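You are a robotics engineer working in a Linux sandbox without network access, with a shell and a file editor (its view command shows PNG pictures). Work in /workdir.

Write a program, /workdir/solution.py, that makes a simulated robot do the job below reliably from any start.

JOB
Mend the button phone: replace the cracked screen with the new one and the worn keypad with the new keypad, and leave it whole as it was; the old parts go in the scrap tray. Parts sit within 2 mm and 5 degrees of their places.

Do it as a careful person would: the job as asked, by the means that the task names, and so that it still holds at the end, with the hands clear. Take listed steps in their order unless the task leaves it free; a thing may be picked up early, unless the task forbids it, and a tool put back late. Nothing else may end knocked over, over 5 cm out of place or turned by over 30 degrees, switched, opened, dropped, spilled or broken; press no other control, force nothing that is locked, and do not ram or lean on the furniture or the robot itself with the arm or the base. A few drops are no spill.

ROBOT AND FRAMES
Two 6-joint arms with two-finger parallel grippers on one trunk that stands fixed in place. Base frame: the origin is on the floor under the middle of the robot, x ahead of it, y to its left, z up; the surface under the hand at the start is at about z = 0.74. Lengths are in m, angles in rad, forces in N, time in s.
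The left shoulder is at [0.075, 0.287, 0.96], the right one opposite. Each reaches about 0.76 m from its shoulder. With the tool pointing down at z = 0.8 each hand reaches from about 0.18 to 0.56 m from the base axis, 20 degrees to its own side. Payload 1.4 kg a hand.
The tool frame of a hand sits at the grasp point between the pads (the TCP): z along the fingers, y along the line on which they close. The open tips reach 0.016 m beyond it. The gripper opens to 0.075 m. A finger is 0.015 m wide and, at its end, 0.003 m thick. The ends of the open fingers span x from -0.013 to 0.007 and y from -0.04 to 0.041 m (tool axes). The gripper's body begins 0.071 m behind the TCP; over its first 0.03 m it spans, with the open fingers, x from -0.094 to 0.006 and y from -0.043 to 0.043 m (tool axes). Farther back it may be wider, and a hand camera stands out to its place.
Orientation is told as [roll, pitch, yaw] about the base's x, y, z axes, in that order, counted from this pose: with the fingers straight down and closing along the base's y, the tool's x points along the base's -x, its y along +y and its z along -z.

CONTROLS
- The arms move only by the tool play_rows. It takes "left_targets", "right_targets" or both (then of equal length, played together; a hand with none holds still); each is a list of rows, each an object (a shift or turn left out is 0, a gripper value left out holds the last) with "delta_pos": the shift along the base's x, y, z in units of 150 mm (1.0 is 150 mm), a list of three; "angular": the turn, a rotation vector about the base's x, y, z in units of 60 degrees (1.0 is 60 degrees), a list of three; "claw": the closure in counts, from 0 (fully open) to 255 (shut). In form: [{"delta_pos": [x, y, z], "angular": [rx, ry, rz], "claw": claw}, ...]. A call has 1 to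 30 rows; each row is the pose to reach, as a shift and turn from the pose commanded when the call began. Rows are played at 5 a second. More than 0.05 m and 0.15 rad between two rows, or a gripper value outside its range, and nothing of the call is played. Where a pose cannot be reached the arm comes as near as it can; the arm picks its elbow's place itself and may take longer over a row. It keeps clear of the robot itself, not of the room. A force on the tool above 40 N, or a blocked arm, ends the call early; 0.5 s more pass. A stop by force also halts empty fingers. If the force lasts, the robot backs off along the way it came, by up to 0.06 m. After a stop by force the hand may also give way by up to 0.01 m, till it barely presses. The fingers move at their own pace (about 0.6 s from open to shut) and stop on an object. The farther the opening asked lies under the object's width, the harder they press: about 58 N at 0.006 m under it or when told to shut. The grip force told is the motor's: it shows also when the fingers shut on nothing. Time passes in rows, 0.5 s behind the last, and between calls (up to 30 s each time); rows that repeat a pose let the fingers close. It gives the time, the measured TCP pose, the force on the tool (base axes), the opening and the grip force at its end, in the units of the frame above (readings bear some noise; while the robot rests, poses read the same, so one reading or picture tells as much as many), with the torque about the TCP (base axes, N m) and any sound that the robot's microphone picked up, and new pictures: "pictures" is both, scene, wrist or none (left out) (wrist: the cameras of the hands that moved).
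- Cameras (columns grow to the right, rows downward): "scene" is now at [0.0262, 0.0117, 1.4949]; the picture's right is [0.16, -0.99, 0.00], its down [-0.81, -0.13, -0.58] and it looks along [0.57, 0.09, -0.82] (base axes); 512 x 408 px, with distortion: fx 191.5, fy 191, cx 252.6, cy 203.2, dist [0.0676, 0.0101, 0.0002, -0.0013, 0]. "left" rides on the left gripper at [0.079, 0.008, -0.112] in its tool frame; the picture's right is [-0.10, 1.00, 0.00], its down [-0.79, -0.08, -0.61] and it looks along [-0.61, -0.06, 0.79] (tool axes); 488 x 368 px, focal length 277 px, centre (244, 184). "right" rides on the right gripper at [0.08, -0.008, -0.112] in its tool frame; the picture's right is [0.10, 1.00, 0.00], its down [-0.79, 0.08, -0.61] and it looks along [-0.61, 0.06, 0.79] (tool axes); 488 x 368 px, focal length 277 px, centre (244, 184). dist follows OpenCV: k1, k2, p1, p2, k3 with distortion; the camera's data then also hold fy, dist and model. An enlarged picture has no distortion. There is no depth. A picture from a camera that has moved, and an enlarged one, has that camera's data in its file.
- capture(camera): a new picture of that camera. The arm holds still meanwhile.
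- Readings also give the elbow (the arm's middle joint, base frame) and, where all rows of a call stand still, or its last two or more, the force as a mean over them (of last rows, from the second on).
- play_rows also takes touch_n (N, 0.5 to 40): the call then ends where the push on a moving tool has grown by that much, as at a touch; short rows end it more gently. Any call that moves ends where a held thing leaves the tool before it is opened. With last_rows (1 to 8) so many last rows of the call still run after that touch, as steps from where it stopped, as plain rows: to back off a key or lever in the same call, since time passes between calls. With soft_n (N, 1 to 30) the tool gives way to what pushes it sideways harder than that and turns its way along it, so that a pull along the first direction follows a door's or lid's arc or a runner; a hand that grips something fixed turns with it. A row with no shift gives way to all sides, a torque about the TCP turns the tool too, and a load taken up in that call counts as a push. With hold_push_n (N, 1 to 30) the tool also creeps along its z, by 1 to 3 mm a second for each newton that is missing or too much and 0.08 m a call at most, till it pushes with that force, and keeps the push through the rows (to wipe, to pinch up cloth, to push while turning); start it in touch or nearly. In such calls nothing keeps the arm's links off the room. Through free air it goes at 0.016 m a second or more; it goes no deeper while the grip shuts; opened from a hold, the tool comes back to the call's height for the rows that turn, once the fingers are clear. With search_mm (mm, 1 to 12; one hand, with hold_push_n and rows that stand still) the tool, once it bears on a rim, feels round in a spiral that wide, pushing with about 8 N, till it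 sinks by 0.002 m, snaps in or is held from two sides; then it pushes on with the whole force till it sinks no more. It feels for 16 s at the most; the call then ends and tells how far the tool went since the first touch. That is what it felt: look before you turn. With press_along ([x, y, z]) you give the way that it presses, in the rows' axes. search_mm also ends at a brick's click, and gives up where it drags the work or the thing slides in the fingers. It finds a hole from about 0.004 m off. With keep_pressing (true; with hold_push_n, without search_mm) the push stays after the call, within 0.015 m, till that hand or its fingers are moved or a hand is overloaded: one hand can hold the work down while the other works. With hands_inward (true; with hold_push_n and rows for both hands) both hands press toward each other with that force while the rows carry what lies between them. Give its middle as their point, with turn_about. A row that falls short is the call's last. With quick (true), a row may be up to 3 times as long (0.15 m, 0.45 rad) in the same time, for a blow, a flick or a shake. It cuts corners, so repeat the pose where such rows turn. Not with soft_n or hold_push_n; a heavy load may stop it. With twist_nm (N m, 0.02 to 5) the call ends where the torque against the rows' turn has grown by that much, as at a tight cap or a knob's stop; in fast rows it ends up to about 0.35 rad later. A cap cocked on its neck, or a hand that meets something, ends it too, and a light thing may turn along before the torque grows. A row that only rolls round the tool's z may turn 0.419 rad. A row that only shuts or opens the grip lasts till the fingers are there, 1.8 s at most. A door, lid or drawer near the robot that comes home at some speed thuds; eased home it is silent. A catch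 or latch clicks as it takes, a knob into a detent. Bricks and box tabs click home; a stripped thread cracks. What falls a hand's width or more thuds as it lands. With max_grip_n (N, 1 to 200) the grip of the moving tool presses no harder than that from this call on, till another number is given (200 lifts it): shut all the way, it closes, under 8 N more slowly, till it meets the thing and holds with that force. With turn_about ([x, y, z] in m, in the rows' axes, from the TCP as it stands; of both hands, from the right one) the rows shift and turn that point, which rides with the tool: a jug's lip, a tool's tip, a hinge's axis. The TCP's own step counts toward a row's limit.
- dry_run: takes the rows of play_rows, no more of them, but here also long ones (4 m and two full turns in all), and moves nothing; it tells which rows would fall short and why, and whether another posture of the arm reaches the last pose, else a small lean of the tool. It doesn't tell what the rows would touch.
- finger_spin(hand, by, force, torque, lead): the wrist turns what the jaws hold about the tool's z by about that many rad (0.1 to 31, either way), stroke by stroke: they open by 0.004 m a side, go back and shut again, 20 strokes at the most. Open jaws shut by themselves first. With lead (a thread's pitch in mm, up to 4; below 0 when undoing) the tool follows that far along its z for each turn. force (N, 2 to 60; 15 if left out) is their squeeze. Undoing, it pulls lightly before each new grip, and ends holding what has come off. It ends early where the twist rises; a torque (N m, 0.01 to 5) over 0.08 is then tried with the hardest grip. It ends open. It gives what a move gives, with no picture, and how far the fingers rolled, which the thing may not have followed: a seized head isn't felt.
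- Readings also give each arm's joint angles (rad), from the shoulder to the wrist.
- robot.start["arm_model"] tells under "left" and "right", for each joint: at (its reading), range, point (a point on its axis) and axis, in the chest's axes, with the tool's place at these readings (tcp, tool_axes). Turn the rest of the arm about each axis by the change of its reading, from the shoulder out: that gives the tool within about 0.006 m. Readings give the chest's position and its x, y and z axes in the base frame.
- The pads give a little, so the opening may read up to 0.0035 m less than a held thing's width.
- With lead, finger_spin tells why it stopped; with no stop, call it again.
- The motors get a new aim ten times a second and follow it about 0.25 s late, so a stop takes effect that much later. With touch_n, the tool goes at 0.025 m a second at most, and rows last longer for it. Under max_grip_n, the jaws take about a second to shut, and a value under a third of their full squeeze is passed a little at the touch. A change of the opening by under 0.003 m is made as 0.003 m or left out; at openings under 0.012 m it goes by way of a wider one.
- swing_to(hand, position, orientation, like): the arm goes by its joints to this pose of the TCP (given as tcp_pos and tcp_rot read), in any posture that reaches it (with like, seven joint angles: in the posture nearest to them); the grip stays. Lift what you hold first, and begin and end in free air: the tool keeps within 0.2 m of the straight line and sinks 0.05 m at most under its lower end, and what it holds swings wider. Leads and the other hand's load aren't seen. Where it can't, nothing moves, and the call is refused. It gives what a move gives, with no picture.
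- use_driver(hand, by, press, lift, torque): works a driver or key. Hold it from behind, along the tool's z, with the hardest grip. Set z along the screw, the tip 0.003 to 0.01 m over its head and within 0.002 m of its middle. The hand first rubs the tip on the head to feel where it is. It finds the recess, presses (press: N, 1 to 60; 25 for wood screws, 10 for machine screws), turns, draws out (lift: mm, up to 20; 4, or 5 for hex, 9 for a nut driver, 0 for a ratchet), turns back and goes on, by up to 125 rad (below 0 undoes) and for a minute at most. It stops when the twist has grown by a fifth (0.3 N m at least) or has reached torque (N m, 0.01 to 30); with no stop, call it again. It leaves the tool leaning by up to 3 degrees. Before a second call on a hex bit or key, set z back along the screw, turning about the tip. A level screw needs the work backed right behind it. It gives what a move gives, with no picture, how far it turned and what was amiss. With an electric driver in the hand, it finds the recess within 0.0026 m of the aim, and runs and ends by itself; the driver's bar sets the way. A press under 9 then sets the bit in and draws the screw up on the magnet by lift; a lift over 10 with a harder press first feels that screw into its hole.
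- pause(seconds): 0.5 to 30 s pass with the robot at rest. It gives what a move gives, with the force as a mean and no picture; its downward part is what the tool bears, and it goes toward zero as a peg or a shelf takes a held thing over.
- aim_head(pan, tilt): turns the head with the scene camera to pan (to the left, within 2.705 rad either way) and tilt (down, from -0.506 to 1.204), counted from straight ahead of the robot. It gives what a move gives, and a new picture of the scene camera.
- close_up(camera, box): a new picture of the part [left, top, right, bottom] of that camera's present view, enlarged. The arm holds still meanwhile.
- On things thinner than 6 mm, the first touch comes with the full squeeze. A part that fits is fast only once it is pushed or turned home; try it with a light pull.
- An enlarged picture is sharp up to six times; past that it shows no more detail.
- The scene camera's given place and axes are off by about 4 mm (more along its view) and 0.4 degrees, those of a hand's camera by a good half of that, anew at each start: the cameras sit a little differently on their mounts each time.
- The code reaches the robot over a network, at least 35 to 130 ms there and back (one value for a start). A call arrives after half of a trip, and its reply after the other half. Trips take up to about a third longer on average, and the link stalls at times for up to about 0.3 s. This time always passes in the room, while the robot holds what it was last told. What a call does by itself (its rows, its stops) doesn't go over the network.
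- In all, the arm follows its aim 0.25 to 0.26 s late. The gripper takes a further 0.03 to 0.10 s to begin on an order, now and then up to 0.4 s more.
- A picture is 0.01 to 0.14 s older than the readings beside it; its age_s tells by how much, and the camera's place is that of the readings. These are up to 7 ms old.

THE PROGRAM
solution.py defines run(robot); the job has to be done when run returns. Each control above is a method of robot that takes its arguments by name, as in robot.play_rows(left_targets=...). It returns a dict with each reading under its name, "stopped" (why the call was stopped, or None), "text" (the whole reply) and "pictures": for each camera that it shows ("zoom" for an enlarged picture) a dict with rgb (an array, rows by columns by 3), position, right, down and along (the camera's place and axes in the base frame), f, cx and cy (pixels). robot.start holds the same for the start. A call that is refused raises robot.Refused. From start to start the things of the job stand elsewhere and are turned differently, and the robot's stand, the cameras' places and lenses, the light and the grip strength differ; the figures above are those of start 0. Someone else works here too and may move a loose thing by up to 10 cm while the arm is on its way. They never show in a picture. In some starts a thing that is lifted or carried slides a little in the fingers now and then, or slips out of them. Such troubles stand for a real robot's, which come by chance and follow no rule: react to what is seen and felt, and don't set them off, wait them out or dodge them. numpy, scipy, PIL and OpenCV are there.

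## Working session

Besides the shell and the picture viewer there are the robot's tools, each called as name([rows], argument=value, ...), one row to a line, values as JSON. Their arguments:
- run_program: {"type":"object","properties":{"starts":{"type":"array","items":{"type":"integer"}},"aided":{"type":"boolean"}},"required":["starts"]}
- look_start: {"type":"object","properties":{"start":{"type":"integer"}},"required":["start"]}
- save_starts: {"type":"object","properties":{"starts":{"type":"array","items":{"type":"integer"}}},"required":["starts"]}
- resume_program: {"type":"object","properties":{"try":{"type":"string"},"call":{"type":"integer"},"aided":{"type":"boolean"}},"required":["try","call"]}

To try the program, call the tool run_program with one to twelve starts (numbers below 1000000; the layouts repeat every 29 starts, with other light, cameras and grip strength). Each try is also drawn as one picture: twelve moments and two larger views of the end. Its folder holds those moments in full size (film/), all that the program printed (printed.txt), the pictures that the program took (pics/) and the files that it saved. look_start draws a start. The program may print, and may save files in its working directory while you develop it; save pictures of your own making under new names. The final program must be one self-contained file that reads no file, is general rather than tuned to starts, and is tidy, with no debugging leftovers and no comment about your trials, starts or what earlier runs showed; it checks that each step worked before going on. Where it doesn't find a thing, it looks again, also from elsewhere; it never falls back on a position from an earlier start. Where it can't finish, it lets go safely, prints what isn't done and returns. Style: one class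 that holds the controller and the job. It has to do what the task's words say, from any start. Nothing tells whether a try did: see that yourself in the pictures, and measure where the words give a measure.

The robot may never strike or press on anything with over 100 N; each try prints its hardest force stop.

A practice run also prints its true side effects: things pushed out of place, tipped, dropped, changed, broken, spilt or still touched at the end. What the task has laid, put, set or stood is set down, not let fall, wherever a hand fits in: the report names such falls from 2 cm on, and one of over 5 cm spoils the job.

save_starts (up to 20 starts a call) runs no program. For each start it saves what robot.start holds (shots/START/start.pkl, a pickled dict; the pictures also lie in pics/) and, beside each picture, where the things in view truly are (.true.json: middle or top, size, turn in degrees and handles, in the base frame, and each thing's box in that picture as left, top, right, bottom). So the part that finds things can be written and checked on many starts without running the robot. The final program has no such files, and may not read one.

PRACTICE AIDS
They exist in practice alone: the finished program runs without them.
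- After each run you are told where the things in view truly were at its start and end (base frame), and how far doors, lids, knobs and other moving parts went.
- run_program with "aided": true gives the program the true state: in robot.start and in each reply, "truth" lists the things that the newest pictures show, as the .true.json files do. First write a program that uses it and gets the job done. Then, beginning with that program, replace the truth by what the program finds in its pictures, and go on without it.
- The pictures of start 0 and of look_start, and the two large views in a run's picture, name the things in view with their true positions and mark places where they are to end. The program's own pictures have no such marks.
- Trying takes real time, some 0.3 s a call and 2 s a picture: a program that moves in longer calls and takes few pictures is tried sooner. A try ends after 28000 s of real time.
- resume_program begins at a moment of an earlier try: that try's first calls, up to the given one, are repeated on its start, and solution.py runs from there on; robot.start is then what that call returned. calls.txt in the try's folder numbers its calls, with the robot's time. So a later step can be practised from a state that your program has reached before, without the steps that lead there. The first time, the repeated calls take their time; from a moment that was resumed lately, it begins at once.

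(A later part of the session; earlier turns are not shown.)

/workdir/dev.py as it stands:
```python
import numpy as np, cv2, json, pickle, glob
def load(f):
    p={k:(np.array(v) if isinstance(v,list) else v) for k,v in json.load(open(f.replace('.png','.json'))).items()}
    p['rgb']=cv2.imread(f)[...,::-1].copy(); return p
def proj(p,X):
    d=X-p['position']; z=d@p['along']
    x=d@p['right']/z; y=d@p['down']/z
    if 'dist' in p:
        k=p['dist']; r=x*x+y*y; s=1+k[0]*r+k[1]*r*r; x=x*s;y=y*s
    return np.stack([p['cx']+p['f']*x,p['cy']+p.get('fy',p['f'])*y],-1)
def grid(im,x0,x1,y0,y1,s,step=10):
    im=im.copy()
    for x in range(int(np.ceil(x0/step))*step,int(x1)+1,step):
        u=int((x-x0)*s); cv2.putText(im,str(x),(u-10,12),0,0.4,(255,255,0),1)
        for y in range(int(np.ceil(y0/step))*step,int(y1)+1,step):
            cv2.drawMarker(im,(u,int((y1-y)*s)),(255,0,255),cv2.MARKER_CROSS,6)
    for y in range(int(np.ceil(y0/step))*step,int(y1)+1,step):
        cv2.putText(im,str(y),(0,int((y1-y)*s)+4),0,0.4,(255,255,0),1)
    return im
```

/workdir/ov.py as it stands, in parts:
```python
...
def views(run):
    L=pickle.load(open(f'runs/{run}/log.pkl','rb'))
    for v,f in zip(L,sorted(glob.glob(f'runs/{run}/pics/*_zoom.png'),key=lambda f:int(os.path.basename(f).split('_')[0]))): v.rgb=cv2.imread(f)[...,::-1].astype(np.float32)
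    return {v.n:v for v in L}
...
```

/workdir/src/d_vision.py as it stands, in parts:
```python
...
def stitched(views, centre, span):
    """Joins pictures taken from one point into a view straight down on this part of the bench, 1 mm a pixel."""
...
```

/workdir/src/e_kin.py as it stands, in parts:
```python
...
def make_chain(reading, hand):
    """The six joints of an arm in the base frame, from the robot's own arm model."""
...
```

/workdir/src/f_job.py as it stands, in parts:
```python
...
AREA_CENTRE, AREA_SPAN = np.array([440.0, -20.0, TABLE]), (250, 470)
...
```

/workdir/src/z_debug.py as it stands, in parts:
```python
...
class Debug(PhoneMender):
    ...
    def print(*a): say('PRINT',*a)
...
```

```bash
cd /workdir && cat src/z_debug.py lib.py ov.py mont.py; ls runs shots | head -80
```

```text
# ======== debug
import pickle, traceback, inspect
np.set_printoptions(precision=1,suppress=True,linewidth=200,floatmode='fixed')
def dd(a,b):
    d=difference(a,b); d[3:]=np.degrees(d[3:]); return d
LOG=[]; OUT=[]; TR=[]
def say(*a): OUT.append(' '.join(str(x) for x in a))
class Counted:
    def __init__(s,r): s._r=r; s.n=0; s.T={}
    def __getattr__(s,k):
        a=getattr(s._r,k)
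        if k in('start','Refused'): return a
        def f(**kw):
            s.n+=1; r=a(**kw)
            for t in r.get('truth') or []: s.T[t['name']]=t
            extra=[l for l in r['text'].split('\n') if l and 'of its own' not in l and not l.startswith(('left','right','chest','head ','t:','picture','truth'))]
            if extra or r.get('stopped'): say('  !!',s.n,k,r.get('stopped'),extra)
            return r
        return f
_track=track
def track(view,scene,index,*a):
    p,sc=_track(view,scene,index,*a); sc2=list(scene); sc2[index]=(scene[index][0],p); view.fits.append((sc2,index,sc,scene[index][1])); return p,sc
class Debug(PhoneMender):
    def zoom(s,*a):
        v=super().zoom(*a); v.n=s.robot.n; v.fits=[]; v.truth=dict(s.robot.T); LOG.append(v); return v
    def sight(s,view,thing,shift,turn):
        try: p=super().sight(view,thing,shift,turn)
        except RuntimeError: say('  sight FAIL',view.n,thing.name,'%.2f'%view.fits[-1][2]); raise
        say('  sight',view.n,thing.name,'%.2f'%view.fits[-1][2],dd(p,thing.pose)); return p
    def spot(s,view,thing,*a,**k):
        old=thing.pose; r=super().spot(view,thing,*a,**k); say('  spot',getattr(view,'n','-'),thing.name,r,dd(thing.pose,np.eye(4) if old is None else old) if r else ''); return r
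    def settle(s,h,g,*a):
        n=s.robot.n; e=dd(s.tool(h),g); super().settle(h,g,*a); say('  settle',e,s.robot.n-n,dd(s.tool(h),g))
    def play(s,h,c,**k):
        try: super().play(h,c,**k)
        finally:
            q=s.joints_for(h,s.read(h)); TR.append(' '.join(str(x) for x in (s.robot.n,h.name[0],inspect.currentframe().f_back.f_code.co_name,s.tool(h)[:3,3],'lag',np.round(1000*(s.joints_for(h,h.command)-q)).astype(int),s.reading[h.name+'_wrist_force'],'w%.1f'%s.width(h),s.reading[h.name+'_finger_force'])))
    def press(s,h,f,**k):
        T=s.tool(h); super().press(h,f,**k); say('  press',f,s.reading[h.name+'_wrist_force'],dd(s.tool(h),T))
    def lower(s,h):
        n=s.robot.n; super().lower(h); say('  lower',s.robot.n-n,s.reading[h.name+'_wrist_force'],'z %.1f'%(s.tool(h)@h.held)[2,3])
    def misfit(s,p):
        r=super().misfit(p); t=s.robot.T.get(p.name,{}); say(' MISFIT',s.robot.n,p.name,np.array(r),dd(inverse(s.phone.pose)@p.pose,p.seat),t.get('centre'),t.get('tilt')); return r
    def choose_grip(s,p,*a):
        r=super().choose_grip(p,*a); say('GRIP',s.robot.n,p.name,r and (r[0].name,np.round(r[1:],2).tolist())); return r
    def calibrate(s,h):
        M=h.mount; super().calibrate(h); say(' calib',h.name,dd(h.mount,M),dd(s.tool(h),s.read(h)))
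    def pick(s,p,*a):
        h=super().pick(p,*a); say(' picked',s.robot.n,'w %.1f'%s.width(h),'corner',apply(inverse(h.held),[6.2,0,0]),dd(inverse(h.held)@DOWN,np.eye(4))[3:]); return h
def run(robot):
    import builtins
    global print
    def print(*a): say('PRINT',*a)
    try: Debug(Counted(robot)).mend()
    except Exception: say('CRASH',traceback.format_exc()[-300:])
    for v in LOG: v.rgb=None
    pickle.dump(LOG,open('log.pkl','wb')); open('trace.txt','w').write('\n'.join(TR)+'\n'); open('log.txt','w').write('\n'.join(OUT)+'\n')
    builtins.print('\n'.join(l for l in OUT if l.startswith(('CRASH','PRINT'))))
import glob,json,pickle,time,sys,os
exec(''.join(open(f).read() for f in sorted(glob.glob('/workdir/src/[a-y]_*.py'))))
from dev import load
np.set_printoptions(precision=2,suppress=True,linewidth=200)
def dd(a,b):
    d=difference(a,b); d[3:]=np.degrees(d[3:]); return d
def truth(n):
    T={}
    for f in glob.glob(f'/workdir/shots/{n%29}/pics/*.true.json'):
        for t in json.load(open(f))['things']:
            if 'centre' in t: T[t['name']]=pose(t['centre'][0]*1000,t['centre'][1]*1000,t['foot_top_z'][0]*1000,np.radians(t['yaw']+90))
    return T
def overlay(view,scene,index):
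    im=cv2.resize(view.rgb.astype('u1')[...,::-1],None,fx=2,fy=2,interpolation=cv2.INTER_CUBIC)
    e=visible_edges(view,scene,index)
    if len(e.points):
        px=project(view,apply(scene[index][1],e.points)); t,ok=match_edges(view,e,scene[index][1],2); ok&=np.linalg.norm(t-px,axis=1)<1.2
        for p,o in zip(px,ok): cv2.circle(im,tuple(np.round(p*2+.5).astype(int)),1,(0,255,0) if o else (0,0,255),-1)
    return im
from lib import *
# ov.py run cols scale n1 n2 ... : overlays of logged fits
def views(run):
    L=pickle.load(open(f'runs/{run}/log.pkl','rb'))
    for v,f in zip(L,sorted(glob.glob(f'runs/{run}/pics/*_zoom.png'),key=lambda f:int(os.path.basename(f).split('_')[0]))): v.rgb=cv2.imread(f)[...,::-1].astype(np.float32)
    return {v.n:v for v in L}
if __name__=='__main__':
    V=views(sys.argv[1]); fs=[]
    for n in sys.argv[4:]:
        v=V[int(n)]; im=cv2.resize(v.rgb.astype('u1')[...,::-1],None,fx=2,fy=2,interpolation=cv2.INTER_CUBIC); base=im.copy()
        for sc,i,s,_ in v.fits:
            o=overlay(v,sc,i); m=(o!=base).any(2); im[m]=o[m]
        cv2.imwrite(f'v/{n}.png',im); fs.append(f'v/{n}.png')
    os.system(f'python3 mont.py v/m.png {sys.argv[2]} {sys.argv[3]} '+' '.join(fs))
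import sys,cv2,numpy as np,os
out=sys.argv[1]; cols=int(sys.argv[2]); sc=float(sys.argv[3]); fs=sys.argv[4:]
ims=[]
for f in fs:
    i=cv2.imread(f); i=cv2.resize(i,None,fx=sc,fy=sc,interpolation=cv2.INTER_CUBIC if sc>=1 else cv2.INTER_AREA)
    cv2.putText(i,os.path.basename(f),(4,14),0,0.45,(0,255,255),1); ims.append(i)
H=max(i.shape[0] for i in ims);W=max(i.shape[1] for i in ims)
rows=(len(ims)+cols-1)//cols
m=np.zeros((rows*H,cols*W,3),np.uint8)
for k,i in enumerate(ims): m[k//cols*H:k//cols*H+i.shape[0],k%cols*W:k%cols*W+i.shape[1]]=i
cv2.imwrite(out,m)
runs:
002_start1
004_start7
005_start9
006_start0
006_start13
006_start27
007_start4
008_start10
008_start5
009_start10
009_start5
010_start1
010_start11
010_start12
010_start14
010_start2
010_start3
010_start6
010_start8
011_start2
012_start2
013_start2
014_start0
014_start1
014_start10
014_start12
014_start3
014_start5
014_start6
014_start8
015_start0
016_start0
016_start5
017_start0
018_start0

shots:
0
1
10
11
12
13
14
15
16
17
18
19
2
20
21
22
23
24
25
26
27
28
3
4
5
6
7
8
9
```

View /workdir/start0/pics/000_scene.png

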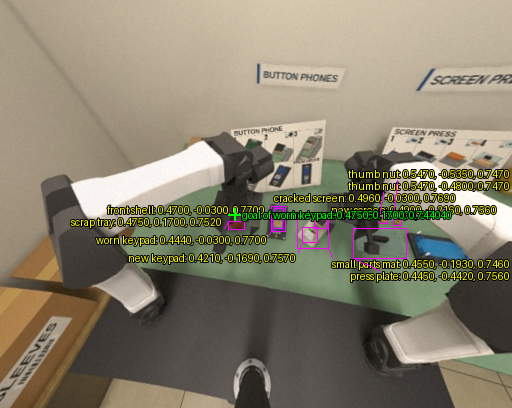

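```bash
cd /workdir && ls runs/014_start10 runs/014_start10/film; cat runs/014_start10/log.txt | cut -c1-170 | head -230
```

```text
runs/014_start10:
calls.txt
film
film.png
log.pkl
log.txt
pics
printed.txt
solution.py

runs/014_start10/film:
00_0s.png
01_32s.png
02_55s.png
03_81s.png
04_103s.png
05_129s.png
06_173s.png
07_216s.png
08_268s.png
09_332s.png
10_409s.png
11_500s.png
  spot - phone True [519.2  24.2 740.0   0.0   0.0   0.0]
  spot - scrap tray True [ 525.2  222.9  739.9   -0.0   -0.0 -179.3]
  spot - new screen True [ 483.5 -169.1  752.7    0.0    0.0   -9.0]
  spot - new keypad True [ 400.7 -155.8  752.9    0.0    0.0   -9.0]
GRIP 5 front shell ('left', [0.33])
  sight 7 phone 0.97 [  8.0 -15.1   6.3  -0.9  -3.4   3.5]
 calib left [-0.9 -0.3  2.4 -0.1  0.1 -0.2] [-2.3 15.8 -4.2  0.9  3.4 -3.5]
  sight 9 phone 0.97 [ 0.4 -1.6  3.1 -0.8 -0.3  0.1]
  settle [-1.8  1.1 -2.5  0.2  0.3 -0.0] 1 [-0.6  1.0 -1.0  0.1  0.3 -0.1]
  sight 12 phone 0.96 [ 0.1  0.1 -0.0 -0.1  0.1  0.0]
  settle [ 0.5  0.3  2.9 -0.1 -0.2 -0.1] 8 [-0.4  0.6  0.2 -0.3  0.1 -0.0]
  sight 22 phone 0.96 [ 0.3  1.2 -0.3  0.1  0.2  0.2]
  !! 26 play_rows None ['heard: pop']
  sight 29 front shell 0.89 [-0.3  0.0 -0.0 -0.1 -0.1 -0.1]
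 picked 29 w 48.9 corner [-4.4 -0.0  2.2] [ -0.2 -18.9  -0.2]
  lower 4 [-1.5, 0.1, 6.3] z 736.8
  press 0.5 [0.7, 0.3, 0.9] [-0.3 -0.4  0.8  0.1  0.1 -0.2]
  sight 39 front shell 0.93 [ 0.4  0.0  0.9  0.0 -0.1 -0.1]
GRIP 39 cracked screen ('left', [0.43])
  sight 42 phone 0.88 [-1.2 -1.3  1.1 -0.6 -0.1 -0.1]
  settle [ 0.2  0.3  2.5 -0.1  0.0  0.1] 1 [ 0.2  0.8 -1.5 -0.1 -0.1 -0.0]
  sight 45 phone 0.89 [ 0.7 -0.3  0.4 -0.0 -0.1  0.0]
  settle [ 1.1 -0.2  4.9 -0.3 -0.2 -0.0] 8 [ 0.1  0.2  1.2 -0.3 -0.1  0.1]
  sight 55 phone 0.91 [ 0.2  0.2 -0.1  0.1 -0.0  0.1]
  settle [-0.1 -0.1  1.3 -0.4 -0.1  0.0] 2 [-0.1 -0.0 -0.3 -0.4 -0.1 -0.2]
  sight 58 phone 0.89 [-0.2  0.0  0.1 -0.1  0.1 -0.1]
  sight 61 cracked screen 0.87 [-0.2  0.1 -0.1  0.0  0.2  0.0]
 picked 61 w 40.0 corner [-2.6 -0.0  0.6] [ -0.4 -25.2  -0.1]
  sight 64 scrap tray 1.00 [ 3.3 10.4 -3.8  0.6  0.5 -0.3]
  lower 3 [-1.7, 0.0, 2.5] z 741.1
  press 0.5 [1.0, 0.0, 1.5] [ 0.3 -0.2  0.9 -0.0 -0.2 -0.0]
  sight 73 cracked screen 0.95 [ 0.5  0.7  0.6  1.8  0.8 -0.1]
GRIP 73 worn keypad ('left', [0.23])
  sight 76 phone 0.96 [-0.0  0.5 -3.3  0.5 -0.0 -0.2]
  settle [-0.0  0.9  2.7 -0.2 -0.1  0.1] 4 [-0.4  0.8  0.1 -0.4  0.2 -0.1]
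  sight 82 phone 0.89 [ 0.7  0.4 -0.4  0.0 -0.1  0.1]
  settle [-0.8  0.3  1.6  0.1  0.1  0.1] 4 [ 0.4 -0.1  0.2 -0.1 -0.1 -0.1]
  sight 88 phone 0.93 [-0.2 -0.8  0.9  0.0  0.0 -0.0]
  settle [ 0.7  0.7 -0.7 -0.2 -0.2 -0.0] 8 [-0.7  0.7 -2.7 -0.3  0.2  0.1]
  sight 97 phone 0.87 [ 0.1  0.5 -0.4  0.1 -0.0 -0.0]
  settle [-0.8  0.2 -2.2 -0.4  0.3  0.1] 5 [-0.4  0.0 -0.3 -0.3  0.2  0.1]
  sight 103 phone 0.90 [-0.0  0.0 -0.5  0.1 -0.0 -0.0]
  sight 106 worn keypad 0.88 [-0.7  0.1  0.5  0.2  0.1  0.0]
 picked 106 w 40.0 corner [-4.0 -0.0  1.3] [ -0.5 -13.1  -0.0]
  sight 109 scrap tray 0.93 [-0.8  1.8 -0.8  1.7  0.7 -0.2]
  lower 2 [0.2, -0.9, 2.9] z 742.0
  press 0.5 [-0.7, 0.1, 0.6] [ 0.0 -0.7  0.8  0.0  0.0  0.0]
  sight 117 worn keypad 0.72 [ 0.4  0.2 -0.1  2.0  0.6 -0.1]
GRIP 117 new screen ('right', [0.58])
  sight 121 phone 1.00 [ 3.2  4.5  3.4  1.3 -1.0 -0.8]
 calib right [ 2.9  2.3  1.3 -0.0 -0.0  0.1] [-1.6 -3.0 -2.8 -1.3  1.0  0.8]
  spot 123 new screen True [ 3.4 -6.2  0.2  0.0  0.0 -0.4]
  settle [-0.7  0.1  1.6 -0.0  0.0  0.2] 0 [-0.7  0.1  1.6 -0.0  0.0  0.2]
  sight 125 new screen 1.00 [-0.8 -0.2 -1.0 -0.3 -0.2  0.1]
  settle [-0.9  0.3  1.8  0.0  0.1 -0.1] 7 [-0.3 -0.0  0.3 -0.0 -0.7  0.0]
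  sight 134 new screen 0.99 [ 0.0  0.9  0.4 -0.4 -0.2 -0.0]
  sight 137 new screen 0.98 [-0.3 -0.4 -0.2 -0.4 -0.2 -0.2]
 picked 137 w 40.0 corner [0.2 0.4 2.1] [  0.6 -33.9  -0.2]
  sight 140 new screen 0.93 [-0.1 -0.0  0.0 -0.1  0.0 -0.1]
  sight 140 phone 1.00 [ 1.3  0.2  2.4  0.3 -0.2 -0.1]
  sight 142 new screen 0.96 [-0.0  0.0 -0.0  0.1  0.1  0.1]
  sight 142 phone 1.00 [ 0.3 -1.8 -0.7 -0.1  0.2 -0.1]
  settle [-0.9 -0.1  0.4  0.0  0.3  0.1] 1 [-0.1 -0.1  0.5  0.2  0.0 -0.0]
  settle [-0.1 -0.1  3.9  0.2  0.0 -0.0] 4 [-0.2 -0.2 -0.2 -0.3 -0.6 -0.1]
  sight 148 new screen 0.97 [ 0.0 -0.0 -0.0 -0.0  0.1 -0.0]
  sight 148 phone 1.00 [-0.6  1.9  0.3  0.0 -0.2  0.1]
  settle [ 0.6 -2.0 -0.6 -0.3 -0.4 -0.1] 8 [-0.6  0.1 -0.3  0.4  0.2  0.1]
  sight 157 new screen 0.97 [-0.0 -0.0  0.0  0.0 -0.0 -0.0]
  sight 157 phone 0.97 [ 0.4 -0.2  0.1  0.0  0.0  0.0]
  settle [-1.1  0.3 -0.3  0.3  0.1  0.1] 8 [-0.7 -0.2 -0.0  0.3  0.1  0.1]
  sight 166 new screen 0.97 [-0.0  0.0  0.0 -0.0 -0.0  0.0]
  sight 166 phone 0.97 [ 0.3 -0.3  0.2  0.0 -0.1 -0.0]
  settle [-1.0  0.1 -0.2  0.2  0.1  0.2] 7 [-0.3  0.1 -0.2  0.1 -0.2  0.1]
  sight 174 new screen 0.97 [-0.0 -0.0  0.0  0.0  0.0 -0.0]
  sight 174 phone 0.99 [-0.1  0.4  0.3 -0.0 -0.0  0.1]
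  press 4 [1.0, 0.9, 2.9] [-1.0  0.0 -1.3  0.0  0.2  0.1]
  sight 179 new screen 0.96 [-0.0 -0.0  0.1 -0.0  0.6 -0.0]
  sight 179 phone 0.97 [-0.8 -0.1 -1.6 -0.0  0.3 -0.1]
 MISFIT 179 new screen [0.7 0.3] [-0.6 -0.3  0.2  0.1  0.2  0.2] [0.546, 0.02, 0.769] 0
  press 0.5 [0.4, -0.1, -0.4] [ 0.1  0.6  1.0 -0.0 -0.1  0.0]
  sight 183 phone 0.97 [ 0.8  0.0  1.9  0.1 -0.2  0.1]
  sight 183 new screen 0.96 [ 0.0  0.0 -0.1 -0.1  0.0 -0.0]
 MISFIT 183 new screen [0.7 0.3] [-0.6 -0.2  0.1  0.0  0.3  0.1] [0.546, 0.02, 0.769] 0
GRIP 183 new keypad ('right', [0.38])
  spot 186 new keypad True [ 1.0 -5.2 -4.9  0.0  0.0 -0.2]
  settle [-1.0  0.1  0.4 -0.0  0.2  0.1] 0 [-1.0  0.1  0.4 -0.0  0.2  0.1]
  sight 188 new keypad 0.76 [-0.2  0.5 -0.6 -1.0  0.1 -0.0]
  settle [-1.3  0.1  1.2 -0.0  0.2  0.1] 1 [-0.4  0.1  0.1  0.2 -0.1  0.1]
  sight 191 new keypad 0.77 [-0.2  0.4  0.2 -1.0  0.2 -0.1]
  sight 194 new keypad 0.82 [ 0.1 -0.7  0.5 -2.4  0.4 -0.1]
 picked 194 w 40.2 corner [-1.9  0.6  0.5] [  2.6 -22.3  -0.4]
  sight 197 new keypad 0.88 [-0.1  0.0  0.1  0.0 -0.1  0.2]
  sight 197 phone 0.96 [-1.6  1.1 -2.8 -0.2  0.3  0.1]
  sight 199 new keypad 0.90 [ 0.0  0.0 -0.0  0.1 -0.0  0.0]
  sight 199 phone 0.98 [ 0.1 -0.1 -0.2  0.1 -0.0 -0.1]
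  settle [ 0.5 -0.4  3.1  0.2 -0.1  0.2] 8 [-0.6 -0.2 -0.0  0.9  0.4  0.3]
  settle [-0.6 -0.2  3.4  0.9  0.4  0.3] 6 [ 0.2 -0.2 -0.1  1.0  0.1  0.4]
  sight 214 new keypad 0.90 [-0.1  0.0  0.0  0.1  0.4  0.1]
  sight 214 phone 0.97 [ 1.3 -1.5  0.4 -0.0  0.0 -0.1]
  settle [-1.3  1.2 -0.5  1.0  0.4  0.7] 6 [0.2 0.1 0.6 0.9 0.2 0.0]
  sight 221 new keypad 0.88 [ 0.0 -0.0  0.0 -0.1 -0.2 -0.1]
  sight 221 phone 0.97 [ 0.3 -0.8 -0.2 -0.0 -0.1 -0.1]
  settle [-0.0  0.8  0.9  0.8  0.0  0.0] 6 [ 0.0 -0.1  0.3  0.4 -0.2  0.0]
  sight 228 new keypad 0.88 [ 0.0  0.0 -0.0  0.0 -0.0  0.0]
  sight 228 phone 0.96 [-0.4  0.7  0.0  0.0 -0.0 -0.0]
  settle [ 0.5 -0.8  0.3  0.4 -0.2  0.0] 8 [-0.5 -0.7  0.9  0.7  0.3 -0.0]
  sight 237 new keypad 0.88 [ 0.0  0.0 -0.0  0.1 -0.2 -0.0]
  sight 237 phone 0.97 [ 0.5 -0.5  0.3  0.1  0.0 -0.0]
  press 4 [-2.7, -0.8, 2.5] [-1.8  0.6 -1.2 -0.1 -0.0  0.5]
  sight 242 new keypad 0.92 [-0.1 -0.0  0.0 -0.0  0.2  0.0]
  sight 242 phone 0.98 [-1.5  0.8 -1.6 -0.1  0.1  0.3]
 MISFIT 242 new keypad [0.6 3.1] [ 0.1  0.6  2.6  1.0 -0.3  0.3] [0.494, 0.02, 0.773] 1
  sight 244 new keypad 0.88 [ 0.2 -0.0 -0.1 -0.1 -0.4 -0.1]
  sight 244 phone 0.98 [-0.1  1.4  1.1  0.2 -0.2  0.1]
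  settle [-0.2 -1.8 -1.1 -0.3 -0.0 -0.3] 1 [ 0.8 -0.3  1.4  0.1  0.1 -0.1]
  settle [ 0.8 -0.3  4.8  0.1  0.1 -0.1] 8 [-1.3 -1.0  0.5  0.7  0.7  0.2]
  sight 254 new keypad 0.89 [-0.3 -0.0  0.1  0.1  0.4  0.1]
  sight 254 phone 0.94 [ 1.4 -2.1  0.3 -0.1  0.2 -0.3]
  settle [-3.0  0.9  0.2  0.9  1.0  0.7] 8 [-0.5  0.2 -0.1  0.8  0.3  0.2]
  sight 263 new keypad 0.92 [ 0.0  0.0 -0.0  0.0  0.6  0.0]
  sight 263 phone 0.95 [-0.3  0.6  0.1  0.1 -0.0  0.1]
  press 4 [0.3, 0.1, 3.5] [-0.3 -0.3 -0.9 -0.1  0.2  0.0]
  sight 268 new keypad 0.94 [-0.0  0.0  0.0  0.0  0.0  0.0]
  sight 268 phone 0.95 [-0.3 -0.2 -1.2 -0.1  0.1 -0.0]
 MISFIT 268 new keypad [0.5 3.3] [-0.3 -0.3  2.6  1.1  0.6  0.3] [0.494, 0.019, 0.773] 1
  sight 270 new keypad 0.89 [ 0.1 -0.0  0.0 -0.1 -0.4 -0.1]
  sight 270 phone 0.96 [-0.7  1.7  1.0  0.0 -0.2  0.1]
  sight 272 new keypad 0.92 [ 0.1  0.0 -0.1 -0.1  0.1 -0.0]
  sight 272 phone 0.98 [-0.5 -0.0 -0.2  0.0  0.1  0.1]
  sight 274 new keypad 0.92 [ 0.0  0.0 -0.0  0.0 -0.0  0.1]
  sight 274 phone 0.98 [ 0.6 -0.0  0.9  0.0 -0.1 -0.1]
  settle [ 1.2 -0.4  0.5  0.1 -0.0 -0.1] 7 [-0.5 -0.4 -0.6  0.6  0.9  0.3]
  settle [-0.5 -0.4  2.8  0.6  0.9  0.3] 8 [ 0.3  0.0 -0.3  0.7  0.5  0.1]
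  sight 290 new keypad 0.91 [-0.1 -0.0  0.0  0.0 -0.1  0.0]
  sight 290 phone 0.98 [ 1.0 -1.3 -0.6 -0.1  0.1 -0.1]
  settle [-0.9  1.2  0.3  0.8  0.3  0.2] 8 [-0.6 -0.3 -0.7  0.8  0.2  0.2]
  sight 299 new keypad 0.91 [ 0.1 -0.0 -0.0  0.0 -0.1 -0.1]
  sight 299 phone 0.96 [ 0.2 -0.5  0.1  0.1  0.0  0.1]
  settle [-0.7  0.3 -0.8  0.7  0.1  0.1] 5 [ 0.2 -0.2 -0.4  0.5 -0.0 -0.0]
  sight 305 new keypad 0.91 [-0.0  0.0 -0.0  0.0  0.1  0.1]
  sight 305 phone 0.98 [ 0.4 -0.2 -0.1 -0.0 -0.1 -0.1]
  press 4 [0.0, 0.8, 3.1] [-0.6 -0.3 -0.9  0.0  0.1  0.1]
  sight 310 new keypad 0.92 [ 0.0  0.0 -0.0 -0.0  0.0 -0.0]
  sight 310 phone 0.97 [-1.1  0.6 -1.1 -0.0  0.2  0.1]
 MISFIT 310 new keypad [0.3 2.6] [ 0.2 -0.2  2.3  0.6 -0.1  0.1] [0.494, 0.02, 0.773] 1
  sight 312 new keypad 0.90 [ 0.1 -0.0  0.0 -0.0 -0.4 -0.1]
  sight 312 phone 0.98 [ 0.1  0.6  1.5  0.1 -0.1 -0.1]
  settle [ 0.8 -0.9 -0.2 -0.1 -0.2 -0.3] 3 [0.0 0.2 0.5 0.3 0.4 0.1]
  settle [0.0 0.2 3.9 0.3 0.4 0.1] 8 [0.4 0.3 0.2 0.7 0.1 0.2]
  sight 324 new keypad 0.91 [-0.2  0.2 -2.0  1.5 -0.2  0.1]
  sight 324 phone 0.96 [ 0.8 -0.8 -0.4 -0.1  0.0  0.0]
  settle [-0.6  1.1 -1.4  2.2 -0.1  0.3] 5 [ 0.2  0.0  0.3  1.9 -0.2  0.2]
  sight 330 new keypad 0.89 [ 0.0  0.0 -0.0  0.0 -0.1  0.0]
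  sight 330 phone 0.98 [-0.1  0.0  0.1  0.1  0.0 -0.1]
  press 4 [-0.8, 0.7, 3.5] [-0.7 -0.2 -0.9  0.1  0.2  0.0]
  sight 335 new keypad 0.89 [ 0.1 -0.0 -0.0 -0.2  0.4 -0.0]
  sight 335 phone 0.97 [-0.4 -0.3 -1.0  0.0  0.1 -0.0]
 MISFIT 335 new keypad [0.1 1.6] [-0.1 -0.0  1.0  1.7  0.0  0.3] [0.494, 0.02, 0.771] 2
  sight 337 new keypad 0.85 [ 0.1 -0.0 -0.1 -0.0 -0.3 -0.2]
  sight 337 phone 0.95 [-1.3  1.9  0.7 -0.1 -0.1  0.2]
  sight 339 new keypad 0.86 [-0.1  0.0  0.1  0.1  0.1  0.1]
  sight 339 phone 0.96 [ 0.4 -0.0  0.0  0.1 -0.1 -0.0]
  settle [-0.3 -0.1  0.8  0.2  0.2  0.1] 0 [-0.3 -0.1  0.8  0.2  0.2  0.1]
  settle [-0.3 -0.1  4.2  0.2  0.2  0.1] 6 [-0.0 -0.2  0.5  0.7  0.2  0.2]
  sight 346 new keypad 0.89 [-0.2  0.0  0.0  0.0  1.4  0.1]
  sight 346 phone 0.97 [ 0.9 -1.0  0.4 -0.0 -0.0 -0.1]
  settle [-1.0  0.8  0.1  0.7  1.6  0.3] 8 [ 0.9  0.2 -0.5  0.7  1.3  0.2]
  sight 355 new keypad 0.92 [ 0.1  0.0 -0.0 -0.0 -1.0  0.0]
  sight 355 phone 0.98 [ 0.5 -0.7  0.1  0.0  0.1 -0.1]
  settle [ 0.3  0.9 -0.6  0.7  0.2  0.4] 3 [0.3 0.2 0.6 0.6 0.3 0.1]
  sight 359 new keypad 0.87 [ 0.1 -0.1  0.0 -0.1 -0.4 -0.1]
  sight 359 phone 0.99 [ 0.2 -0.2 -0.3  0.1 -0.1  0.0]
  press 4 [-0.3, 0.7, 1.7] [-1.1 -0.2 -0.9 -0.0  0.2  0.1]
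  sight 364 new keypad 0.84 [ 0.1 -0.0  0.1 -0.2  0.2  0.0]
  sight 364 phone 0.98 [-1.0  0.2 -0.8 -0.1  0.1  0.1]
 MISFIT 364 new keypad [0.2 0.5] [-0.2 -0.1  0.3  0.3  0.1  0.2] [0.494, 0.02, 0.771] 0
  press 0.5 [-1.0, -1.6, -0.7] [ 0.2  0.4  0.8 -0.1  0.0 -0.0]
  sight 368 phone 0.92 [ 1.1 -0.3  1.6 -0.1 -0.2 -0.2]
  sight 368 new keypad 0.92 [-0.2 -0.1 -0.0 -0.4  0.2 -0.1]
 MISFIT 368 new keypad [0.4 0.4] [-0.4 -0.2  0.3 -0.1  0.3  0.1] [0.494, 0.02, 0.77] 0
GRIP 368 front shell ('left', [0.33])
  spot 372 front shell True [-0.7  0.2  1.6  0.0  0.0  0.1]
  settle [-0.2  0.4  1.6  0.2  0.1 -0.1] 0 [-0.2  0.4  1.6  0.2  0.1 -0.1]
  sight 374 front shell 0.93 [-0.3 -0.6  0.1 -0.0  0.3  0.0]
  settle [-0.5  0.9  1.4  0.3  0.3 -0.1] 3 [-0.4  0.5 -0.3 -0.4 -0.3  0.1]
  sight 379 front shell 0.90 [ 0.3  0.3  0.5 -0.1  0.3  0.1]
  settle [-0.7  0.3 -0.9 -0.4 -0.3  0.0] 7 [ 0.6  0.2  0.4 -0.4 -0.2  0.1]
  sight 387 front shell 0.89 [ 0.7  0.9 -0.2  0.0  0.3  0.2]
  settle [-0.0 -0.7  0.6 -0.4 -0.2 -0.0] 1 [ 0.4  0.5  0.3 -0.1 -0.4  0.1]
  sight 389 front shell 0.88 [ 0.0 -0.3  0.2 -0.1  0.2 -0.0]
  sight 392 front shell 0.95 [-0.2  0.0  0.2  0.0  0.2 -0.1]
 picked 392 w 48.9 corner [-3.3 -0.0  1.5] [ -0.0 -19.6  -0.0]
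  sight 395 front shell 0.74 [ 0.3 -0.1 -0.3 -0.1  0.0 -0.3]
  sight 395 phone 0.89 [-1.0 -1.0  2.4 -0.2  0.5  0.1]
  sight 397 front shell 0.77 [-0.9  0.3  0.5  0.2  0.0  0.6]
  sight 397 phone 0.85 [-0.0  0.1 -0.4  0.3 -0.2  0.0]
  settle [-1.2  1.2  3.0 -0.2  0.3  0.5] 6 [ 0.1  0.4  0.8 -0.6  0.2  0.1]
  settle [ 0.1  0.4  6.8 -0.6  0.2  0.1] 8 [ 0.4 -0.3  1.3 -0.7 -0.2 -0.1]
  sight 412 front shell 0.90 [ 0.5 -0.3 -0.1 -0.3  0.1 -0.4]
  sight 412 phone 0.76 [ 0.2 -0.0  0.2 -0.1  0.3  0.1]
  settle [ 0.5 -0.7  0.9 -0.9 -0.4 -0.6] 6 [-0.1  0.0  0.2 -0.8 -0.3 -0.1]
  sight 419 front shell 0.89 [ 0.1 -0.0 -0.0 -0.0  0.0 -0.1]
  sight 419 phone 0.74 [-0.4  0.1 -0.5  0.1  0.6 -0.1]
  press 4 [-1.5, 0.2, 3.2] [-1.4  0.6 -1.1  0.2  0.3 -0.1]
  sight 424 front shell 0.94 [-0.1  0.0  0.1  0.1  0.1  0.0]
  sight 424 phone 0.79 [-0.2  0.3 -0.8 -0.0 -0.6 -0.1]
 MISFIT 424 front shell [0.4 2.1] [-0.4  0.3  1.4 -0.8 -0.3 -0.2] [0.52, 0.02, 0.771] 0
  press 10 [0.1, 1.0, 9.7] [-1.1  0.7 -2.1 -0.0  0.3  0.0]
  press 16 [0.1, 0.7, 14.6] [-1.5  0.4 -2.1  0.2  0.4 -0.0]
  !! 427 play_rows None ['heard: snap']
  press 22 [0.7, -0.2, 19.9] [-1.7 -0.2 -3.9  0.1  0.3 -0.1]
  press 0.5 [-2.5, 1.7, 0.2] [ 5.1 -0.7  7.5 -0.3 -1.3  0.2]
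  sight 431 phone 0.77 [ 1.3  0.3  2.0  0.1 -0.5  0.2]
  sight 431 front shell 0.95 [ 0.1 -0.1 -1.2  0.3  0.3  0.0]
 MISFIT 431 front shell [0.3 0.5] [-0.2  0.1  0.3 -0.5 -0.0 -0.2] [0.52, 0.02, 0.77] 0
```

```bash
cd /workdir && for r in runs/013* runs/014* runs/016*; do echo $r; grep -E "calib|MISFIT|picked" $r/log.txt | cut -c1-130 | grep -v "front shell" ; done | grep -E "runs|calib|keypad|picked" | awk '{print}' | head -120
```

```text
runs/013_start2
 calib right [ 1.0 -0.8 -3.6 -0.1 -0.0  0.0] [-5.0  1.5 -0.1 -0.1 -0.1  2.4]
 picked 41 w 49.0 corner [-5.9 -0.0  1.9] [ -0.2 -10.8  -0.1]
 calib left [-1.6  2.2 -1.5 -0.1  0.0 -0.0] [-7.6 -0.7 -0.7 -1.6 -2.1 -0.6]
 picked 73 w 40.3 corner [-3.8  0.0  0.8] [ -0.2 -22.4  -0.0]
 picked 99 w 40.3 corner [-4.5  0.0  2.5] [ -0.2 -10.6  -0.1]
 picked 128 w 40.3 corner [-5.7  0.1  0.4] [  0.0 -14.0  -0.0]
 picked 194 w 40.3 corner [-6.1  0.1  0.9] [  1.3 -11.2  -0.0]
 MISFIT 217 new keypad [0.1 0.7] [ 0.1  0.0  0.4  0.7 -0.2 -0.1] [0.444, -0.03, 0.771] 1
 MISFIT 221 new keypad [0.1 0.3] [-0.1 -0.1  0.2  0.1  0.1 -0.1] [0.444, -0.03, 0.77] 0
 picked 241 w 49.0 corner [-6.0 -0.0  1.6] [ -0.1 -10.0  -0.1]
runs/014_start0
 calib right [-0.9 -1.6  2.3 -0.1 -0.0 -0.2] [ 0.9  4.7  1.1  1.5 -2.7 -2.5]
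 picked 45 w 49.3 corner [-5.6 -0.0  0.4] [-0.2 -9.5  0.1]
 calib left [-0.4 -0.8  4.2 -0.1  0.0 -0.0] [ 2.0 -1.7 -1.0  0.2 -1.9  2.5]
 picked 72 w 40.0 corner [-3.4  0.0  1.0] [  0.2 -22.3  -0.1]
 picked 108 w 40.0 corner [-3.9 -0.0  0.2] [  0.0 -13.9   0.2]
 picked 144 w 40.0 corner [-3.2 -0.0  2.1] [  0.3 -14.7   0.2]
 picked 214 w 40.0 corner [-5.6  0.1  0.5] [  0.9 -11.3   0.0]
 MISFIT 235 new keypad [0.2 0.7] [-0.1 -0.1  0.5  0.1 -0.3 -0.0] [0.444, -0.03, 0.771] 0
 MISFIT 239 new keypad [0.7 0.6] [-0.6 -0.2  0.6 -0.1 -0.0 -0.1] [0.444, -0.03, 0.77] 0
 picked 292 w 48.7 corner [-4.4  0.0  7.0] [ 1.7 -9.3 -0.6]
runs/014_start1
 calib right [-0.5  0.5 -1.5 -0.1 -0.0 -0.1] [ 0.8  2.6  1.9  2.5 -1.8 -2.2]
 picked 34 w 48.9 corner [-5.2  0.0  2.4] [ -0.2 -10.7   0.2]
 calib left [ 2.1 -0.7 -0.7 -0.1  0.0  0.1] [ 1.6  2.4 -1.8 -0.7  0.9 -0.2]
 picked 74 w 40.0 corner [-2.8 -0.1  0.7] [  0.3 -24.8   0.1]
 picked 104 w 40.0 corner [-5.1 -0.1  0.3] [ -0.2 -12.9   0.0]
 picked 127 w 40.0 corner [-5.4  0.1  0.6] [  1.2 -14.4  -0.4]
 picked 167 w 40.0 corner [-5.5  0.1  0.1] [  1.3 -11.0  -0.1]
 MISFIT 212 new keypad [0.5 1.3] [ 0.5  0.1  1.0  1.0 -0.1 -0.0] [0.444, -0.03, 0.772] 1
 MISFIT 242 new keypad [0.0 1.0] [ 0.0 -0.0  0.8  0.3 -0.3 -0.1] [0.444, -0.03, 0.771] 1
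 MISFIT 246 new keypad [0.5 0.5] [-0.5 -0.0  0.4 -0.1  0.1 -0.1] [0.444, -0.03, 0.77] 0
 picked 261 w 49.0 corner [-6.6  0.1  0.8] [ 1.1 -9.1  0.0]
runs/014_start10
 calib left [-0.9 -0.3  2.4 -0.1  0.1 -0.2] [-2.3 15.8 -4.2  0.9  3.4 -3.5]
 picked 29 w 48.9 corner [-4.4 -0.0  2.2] [ -0.2 -18.9  -0.2]
 picked 61 w 40.0 corner [-2.6 -0.0  0.6] [ -0.4 -25.2  -0.1]
 picked 106 w 40.0 corner [-4.0 -0.0  1.3] [ -0.5 -13.1  -0.0]
 calib right [ 2.9  2.3  1.3 -0.0 -0.0  0.1] [-1.6 -3.0 -2.8 -1.3  1.0  0.8]
 picked 137 w 40.0 corner [0.2 0.4 2.1] [  0.6 -33.9  -0.2]
 picked 194 w 40.2 corner [-1.9  0.6  0.5] [  2.6 -22.3  -0.4]
 MISFIT 242 new keypad [0.6 3.1] [ 0.1  0.6  2.6  1.0 -0.3  0.3] [0.494, 0.02, 0.773] 1
 MISFIT 268 new keypad [0.5 3.3] [-0.3 -0.3  2.6  1.1  0.6  0.3] [0.494, 0.019, 0.773] 1
 MISFIT 310 new keypad [0.3 2.6] [ 0.2 -0.2  2.3  0.6 -0.1  0.1] [0.494, 0.02, 0.773] 1
 MISFIT 335 new keypad [0.1 1.6] [-0.1 -0.0  1.0  1.7  0.0  0.3] [0.494, 0.02, 0.771] 2
 MISFIT 364 new keypad [0.2 0.5] [-0.2 -0.1  0.3  0.3  0.1  0.2] [0.494, 0.02, 0.771] 0
 MISFIT 368 new keypad [0.4 0.4] [-0.4 -0.2  0.3 -0.1  0.3  0.1] [0.494, 0.02, 0.77] 0
 picked 392 w 48.9 corner [-3.3 -0.0  1.5] [ -0.0 -19.6  -0.0]
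runs/014_start12
 calib left [ 0.2 -0.1  0.1 -0.1  0.0  0.1] [-5.3 -6.9  0.0 -1.3  0.5 -3.2]
 picked 23 w 49.0 corner [-4.9  0.0  1.1] [ -0.3 -13.4   0.0]
runs/014_start3
 calib right [ 1.4  2.3 -8.7 -0.1  0.0 -0.2] [ 2.6 -9.0  0.0 -1.6 -0.4  2.3]
 picked 25 w 49.0 corner [-4.6  0.0  1.8] [ -0.2 -11.3  -0.1]
 picked 48 w 40.1 corner [-2.5  0.0  0.5] [ -0.0 -28.3  -0.1]
 picked 72 w 40.1 corner [-4.8  0.1  0.5] [  0.3 -16.4   0.0]
 picked 103 w 40.1 corner [-5.0  0.1  1.4] [ 0.6 -9.7 -0.1]
 picked 193 w 40.1 corner [-5.4  0.1  1.4] [ 0.8 -9.7  0.2]
 MISFIT 218 new keypad [0.1 0.8] [-0.1  0.1  0.4  0.7 -0.4 -0.2] [0.444, -0.13, 0.771] 1
 MISFIT 222 new keypad [0.3 0.5] [-0.3 -0.1  0.5  0.0  0.1 -0.1] [0.444, -0.13, 0.77] 0
 picked 247 w 49.0 corner [-5.4  0.0  2.3] [  0.2 -10.6  -0.2]
runs/014_start5
 calib right [ 1.7 -3.4  2.2 -0.1 -0.1 -0.0] [-5.0 -5.9  0.4 -2.1 -0.4  2.5]
 picked 23 w 49.0 corner [-5.6  0.0  0.8] [ -0.1 -10.7   0.1]
    h=super().pick(p,*a); say(' picked',s.robot.n,'w %.1f'%s.width(h),'corner',apply(inverse(h.held),[6.2,0,0]),dd(inverse(h.held)
runs/014_start6
 calib right [-1.4  0.2 -0.5 -0.1 -0.0  0.0] [  9.2 -14.1  -3.4  -1.7   3.0  -1.7]
 picked 38 w 49.1 corner [-5.9 -0.1  0.3] [-0.6 -8.8 -0.4]
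 calib left [ 1.1  1.8  0.9 -0.0  0.1 -0.2] [ 9.0 -4.0 -0.3 -0.2 -0.8 -0.7]
 picked 63 w 40.0 corner [-2.7 -0.1  0.6] [ -0.3 -25.0  -0.1]
 picked 92 w 40.0 corner [-3.5 -0.1  2.4] [ -0.3 -13.2   0.1]
 picked 117 w 40.0 corner [-3.4  0.1  1.0] [ -0.0 -17.0   0.1]
 picked 177 w 40.0 corner [-5.4  0.0  1.2] [ -0.0 -10.5   0.0]
 MISFIT 208 new keypad [0.2 0.5] [-0.1 -0.1  0.2  0.8 -0.0  0.0] [0.444, -0.03, 0.771] 1
 MISFIT 212 new keypad [0.5 0.5] [-0.5 -0.2  0.3 -0.1 -0.2  0.1] [0.444, -0.03, 0.77] 0
 picked 223 w 49.0 corner [-7.3  0.0  1.3] [ -1.2 -10.7  -0.2]
runs/014_start8
 calib right [-2.0  1.0 -0.8 -0.1 -0.0 -0.1] [-1.0 -9.1 -0.2 -2.0  0.9  2.2]
 picked 24 w 49.0 corner [-6.0  0.1  0.7] [  0.2 -10.4  -0.0]
 picked 56 w 40.0 corner [0.3 0.0 2.9] [ -0.0 -28.3  -0.1]
 picked 79 w 40.0 corner [-4.4  0.0  0.9] [  0.1 -15.9  -0.1]
 picked 102 w 40.0 corner [-2.1  0.0  3.1] [ 1.0 -9.6 -0.1]
 picked 136 w 40.0 corner [-4.7  0.1  1.2] [ 0.8 -9.7 -0.0]
 MISFIT 177 new keypad [1.7 3.1] [ 1.6  0.5  2.0  1.0 -1.7 -0.1] [0.445, -0.13, 0.773] 2
 MISFIT 211 new keypad [0.2 0.5] [-0.0 -0.2  0.1  0.3 -0.7  0.0] [0.444, -0.13, 0.771] 1
 MISFIT 215 new keypad [0.4 0.2] [-0.3 -0.2  0.1 -0.0 -0.2  0.0] [0.444, -0.13, 0.77] 0
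 picked 231 w 49.0 corner [-6.3 -0.0  1.5] [ -0.2 -10.4   0.1]
runs/016_start0
 calib right [-0.8 -1.6  2.3 -0.1  0.0 -0.2] [ 1.1  4.6  1.1  1.4 -2.8 -2.5]
 picked 24 w 49.0 corner [-6.4 -0.0  1.4] [  0.3 -10.3  -0.1]
 calib left [-0.5 -0.8  4.2 -0.1  0.0 -0.0] [ 2.2 -1.2 -1.0  0.0 -2.0  2.6]
 picked 70 w 40.0 corner [-2.9 -0.0  1.6] [  0.1 -25.0  -0.1]
 picked 101 w 40.0 corner [-5.1 -0.0  0.2] [  0.2 -13.0   0.3]
 picked 126 w 40.0 corner [-6.3  0.0 -0.4] [  0.2 -14.4  -0.0]
 picked 189 w 40.0 corner [-5.6  0.1  0.6] [  0.0 -11.6  -0.3]
 MISFIT 219 new keypad [0.2 0.8] [ 0.0  0.2  0.3  1.0 -0.2 -0.0] [0.444, -0.03, 0.771] 1
 MISFIT 223 new keypad [0.7 0.6] [-0.6  0.1  0.6 -0.1 -0.1  0.0] [0.444, -0.03, 0.77] 0
 picked 236 w 49.0 corner [-5.2  0.1  1.1] [ 0.9 -9.5  0.1]
runs/016_start5
 calib right [ 1.7 -3.3  2.2 -0.1 -0.1 -0.0] [-4.9 -6.1  0.4 -2.1 -0.3  2.5]
 picked 21 w 49.0 corner [-5.0  0.0  2.1] [ -0.6 -10.7  -0.0]
 picked 43 w 40.0 corner [-1.8  0.1  0.9] [ -0.2 -28.3  -0.4]
 picked 65 w 40.0 corner [-3.6  0.1  0.7] [ -0.1 -16.3  -0.1]
 picked 90 w 40.0 corner [-4.5  0.1  1.0] [ -0.5 -10.0  -0.1]
```

```bash
cd /workdir && python3 - <<'E'
from ov import *
import json
for f in glob.glob('shots/10/pics/*scene*.true.json'):
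    for t in json.load(open(f))['things']:
        if any(k in t['name'] for k in('mat','new','tray')): print({k:t[k] for k in t if k!='box'})
r=load(0); print(make_chain(r,'right').limits.T)
V=views('014_start10'); v=V[186]
print(os.listdir('runs/014_start10/pics')[:3], [n for n in V if n<10])
cv2.imwrite('v/a.png',V[186].rgb.astype('u1')[...,::-1]); cv2.imwrite('v/b.png',V[137].rgb.astype('u1')[...,::-1])
s=stitched([V[4],V[5]],AREA_CENTRE,np.add(AREA_SPAN,50)); cv2.imwrite('v/c.png',np.rot90(s.rgb.astype('u1')[...,::-1]))
E
python3 mont.py v/m.png 2 1 v/a.png v/b.png; python3 mont.py v/m2.png 1 1 v/c.png v/m.png
```

```text
{'name': 'new screen', 'centre': [0.484, -0.174, 0.756], 'size': [0.041, 0.046, 0.005], 'yaw': -99.0, 'tilt': 0, 'foot_top_z': [0.753, 0.758]}
{'name': 'new keypad', 'centre': [0.401, -0.161, 0.757], 'size': [0.041, 0.05, 0.009], 'yaw': -99.0, 'tilt': 0, 'foot_top_z': [0.753, 0.762]}
{'name': 'small parts mat', 'centre': [0.443, -0.168, 0.746], 'size': [0.08, 0.16, 0.013], 'yaw': -99.0, 'tilt': 0, 'foot_top_z': [0.74, 0.753]}
{'name': 'scrap tray', 'centre': [0.525, 0.22, 0.752], 'size': [0.11, 0.15, 0.024], 'yaw': -90.0, 'tilt': 0, 'foot_top_z': [0.74, 0.764]}Traceback (most recent call last):
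  File "<stdin>", line 6, in <module>
  File "/workdir/dev.py", line 3, in load
    p={k:(np.array(v) if isinstance(v,list) else v) for k,v in json.load(open(f.replace('.png','.json'))).items()}
                                                                              ^^^^^^^^^
AttributeError: 'int' object has no attribute 'replace'
[ WARN:0@0.011] global loadsave.cpp:275 findDecoder imread_('v/c.png'): can't open/read file: check file path/integrity
Traceback (most recent call last):
  File "/workdir/mont.py", line 5, in <module>
    i=cv2.imread(f); i=cv2.resize(i,None,fx=sc,fy=sc,interpolation=cv2.INTER_CUBIC if sc>=1 else cv2.INTER_AREA)
                       ~~~~~~~~~~^^^^^^^^^^^^^^^^^^^^^^^^^^^^^^^^^^^^^^^^^^^^^^^^^^^^^^^^^^^^^^^^^^^^^^^^^^^^^^^
cv2.error: OpenCV(4.12.0) /io/opencv/modules/imgproc/src/resize.cpp:4208: error: (-215:Assertion failed) !ssize.empty() in function 'resize'
```

```bash
cd /workdir && python3 - <<'E'
from ov import *
r=pickle.load(open('shots/0/start.pkl','rb')); print(make_chain(r,'right').limits.T)
V=views('014_start10'); v=V[186]
print([n for n in V if n<10])
cv2.imwrite('v/a.png',V[186].rgb.astype('u1')[...,::-1]); cv2.imwrite('v/b.png',V[137].rgb.astype('u1')[...,::-1])
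s=stitched([V[4],V[5]],AREA_CENTRE,np.add(AREA_SPAN,50)); cv2.imwrite('v/c.png',np.rot90(s.rgb.astype('u1')[...,::-1]))
E
python3 mont.py v/m.png 2 1 v/a.png v/b.png; python3 mont.py v/m2.png 1 1 v/c.png v/m.png
```

```text
[[-2.58 -1.54  0.03 -1.54  0.03 -2.06]
 [ 3.02  2.06  3.05  1.54  3.11  2.06]]
[4, 5, 7, 9]
```

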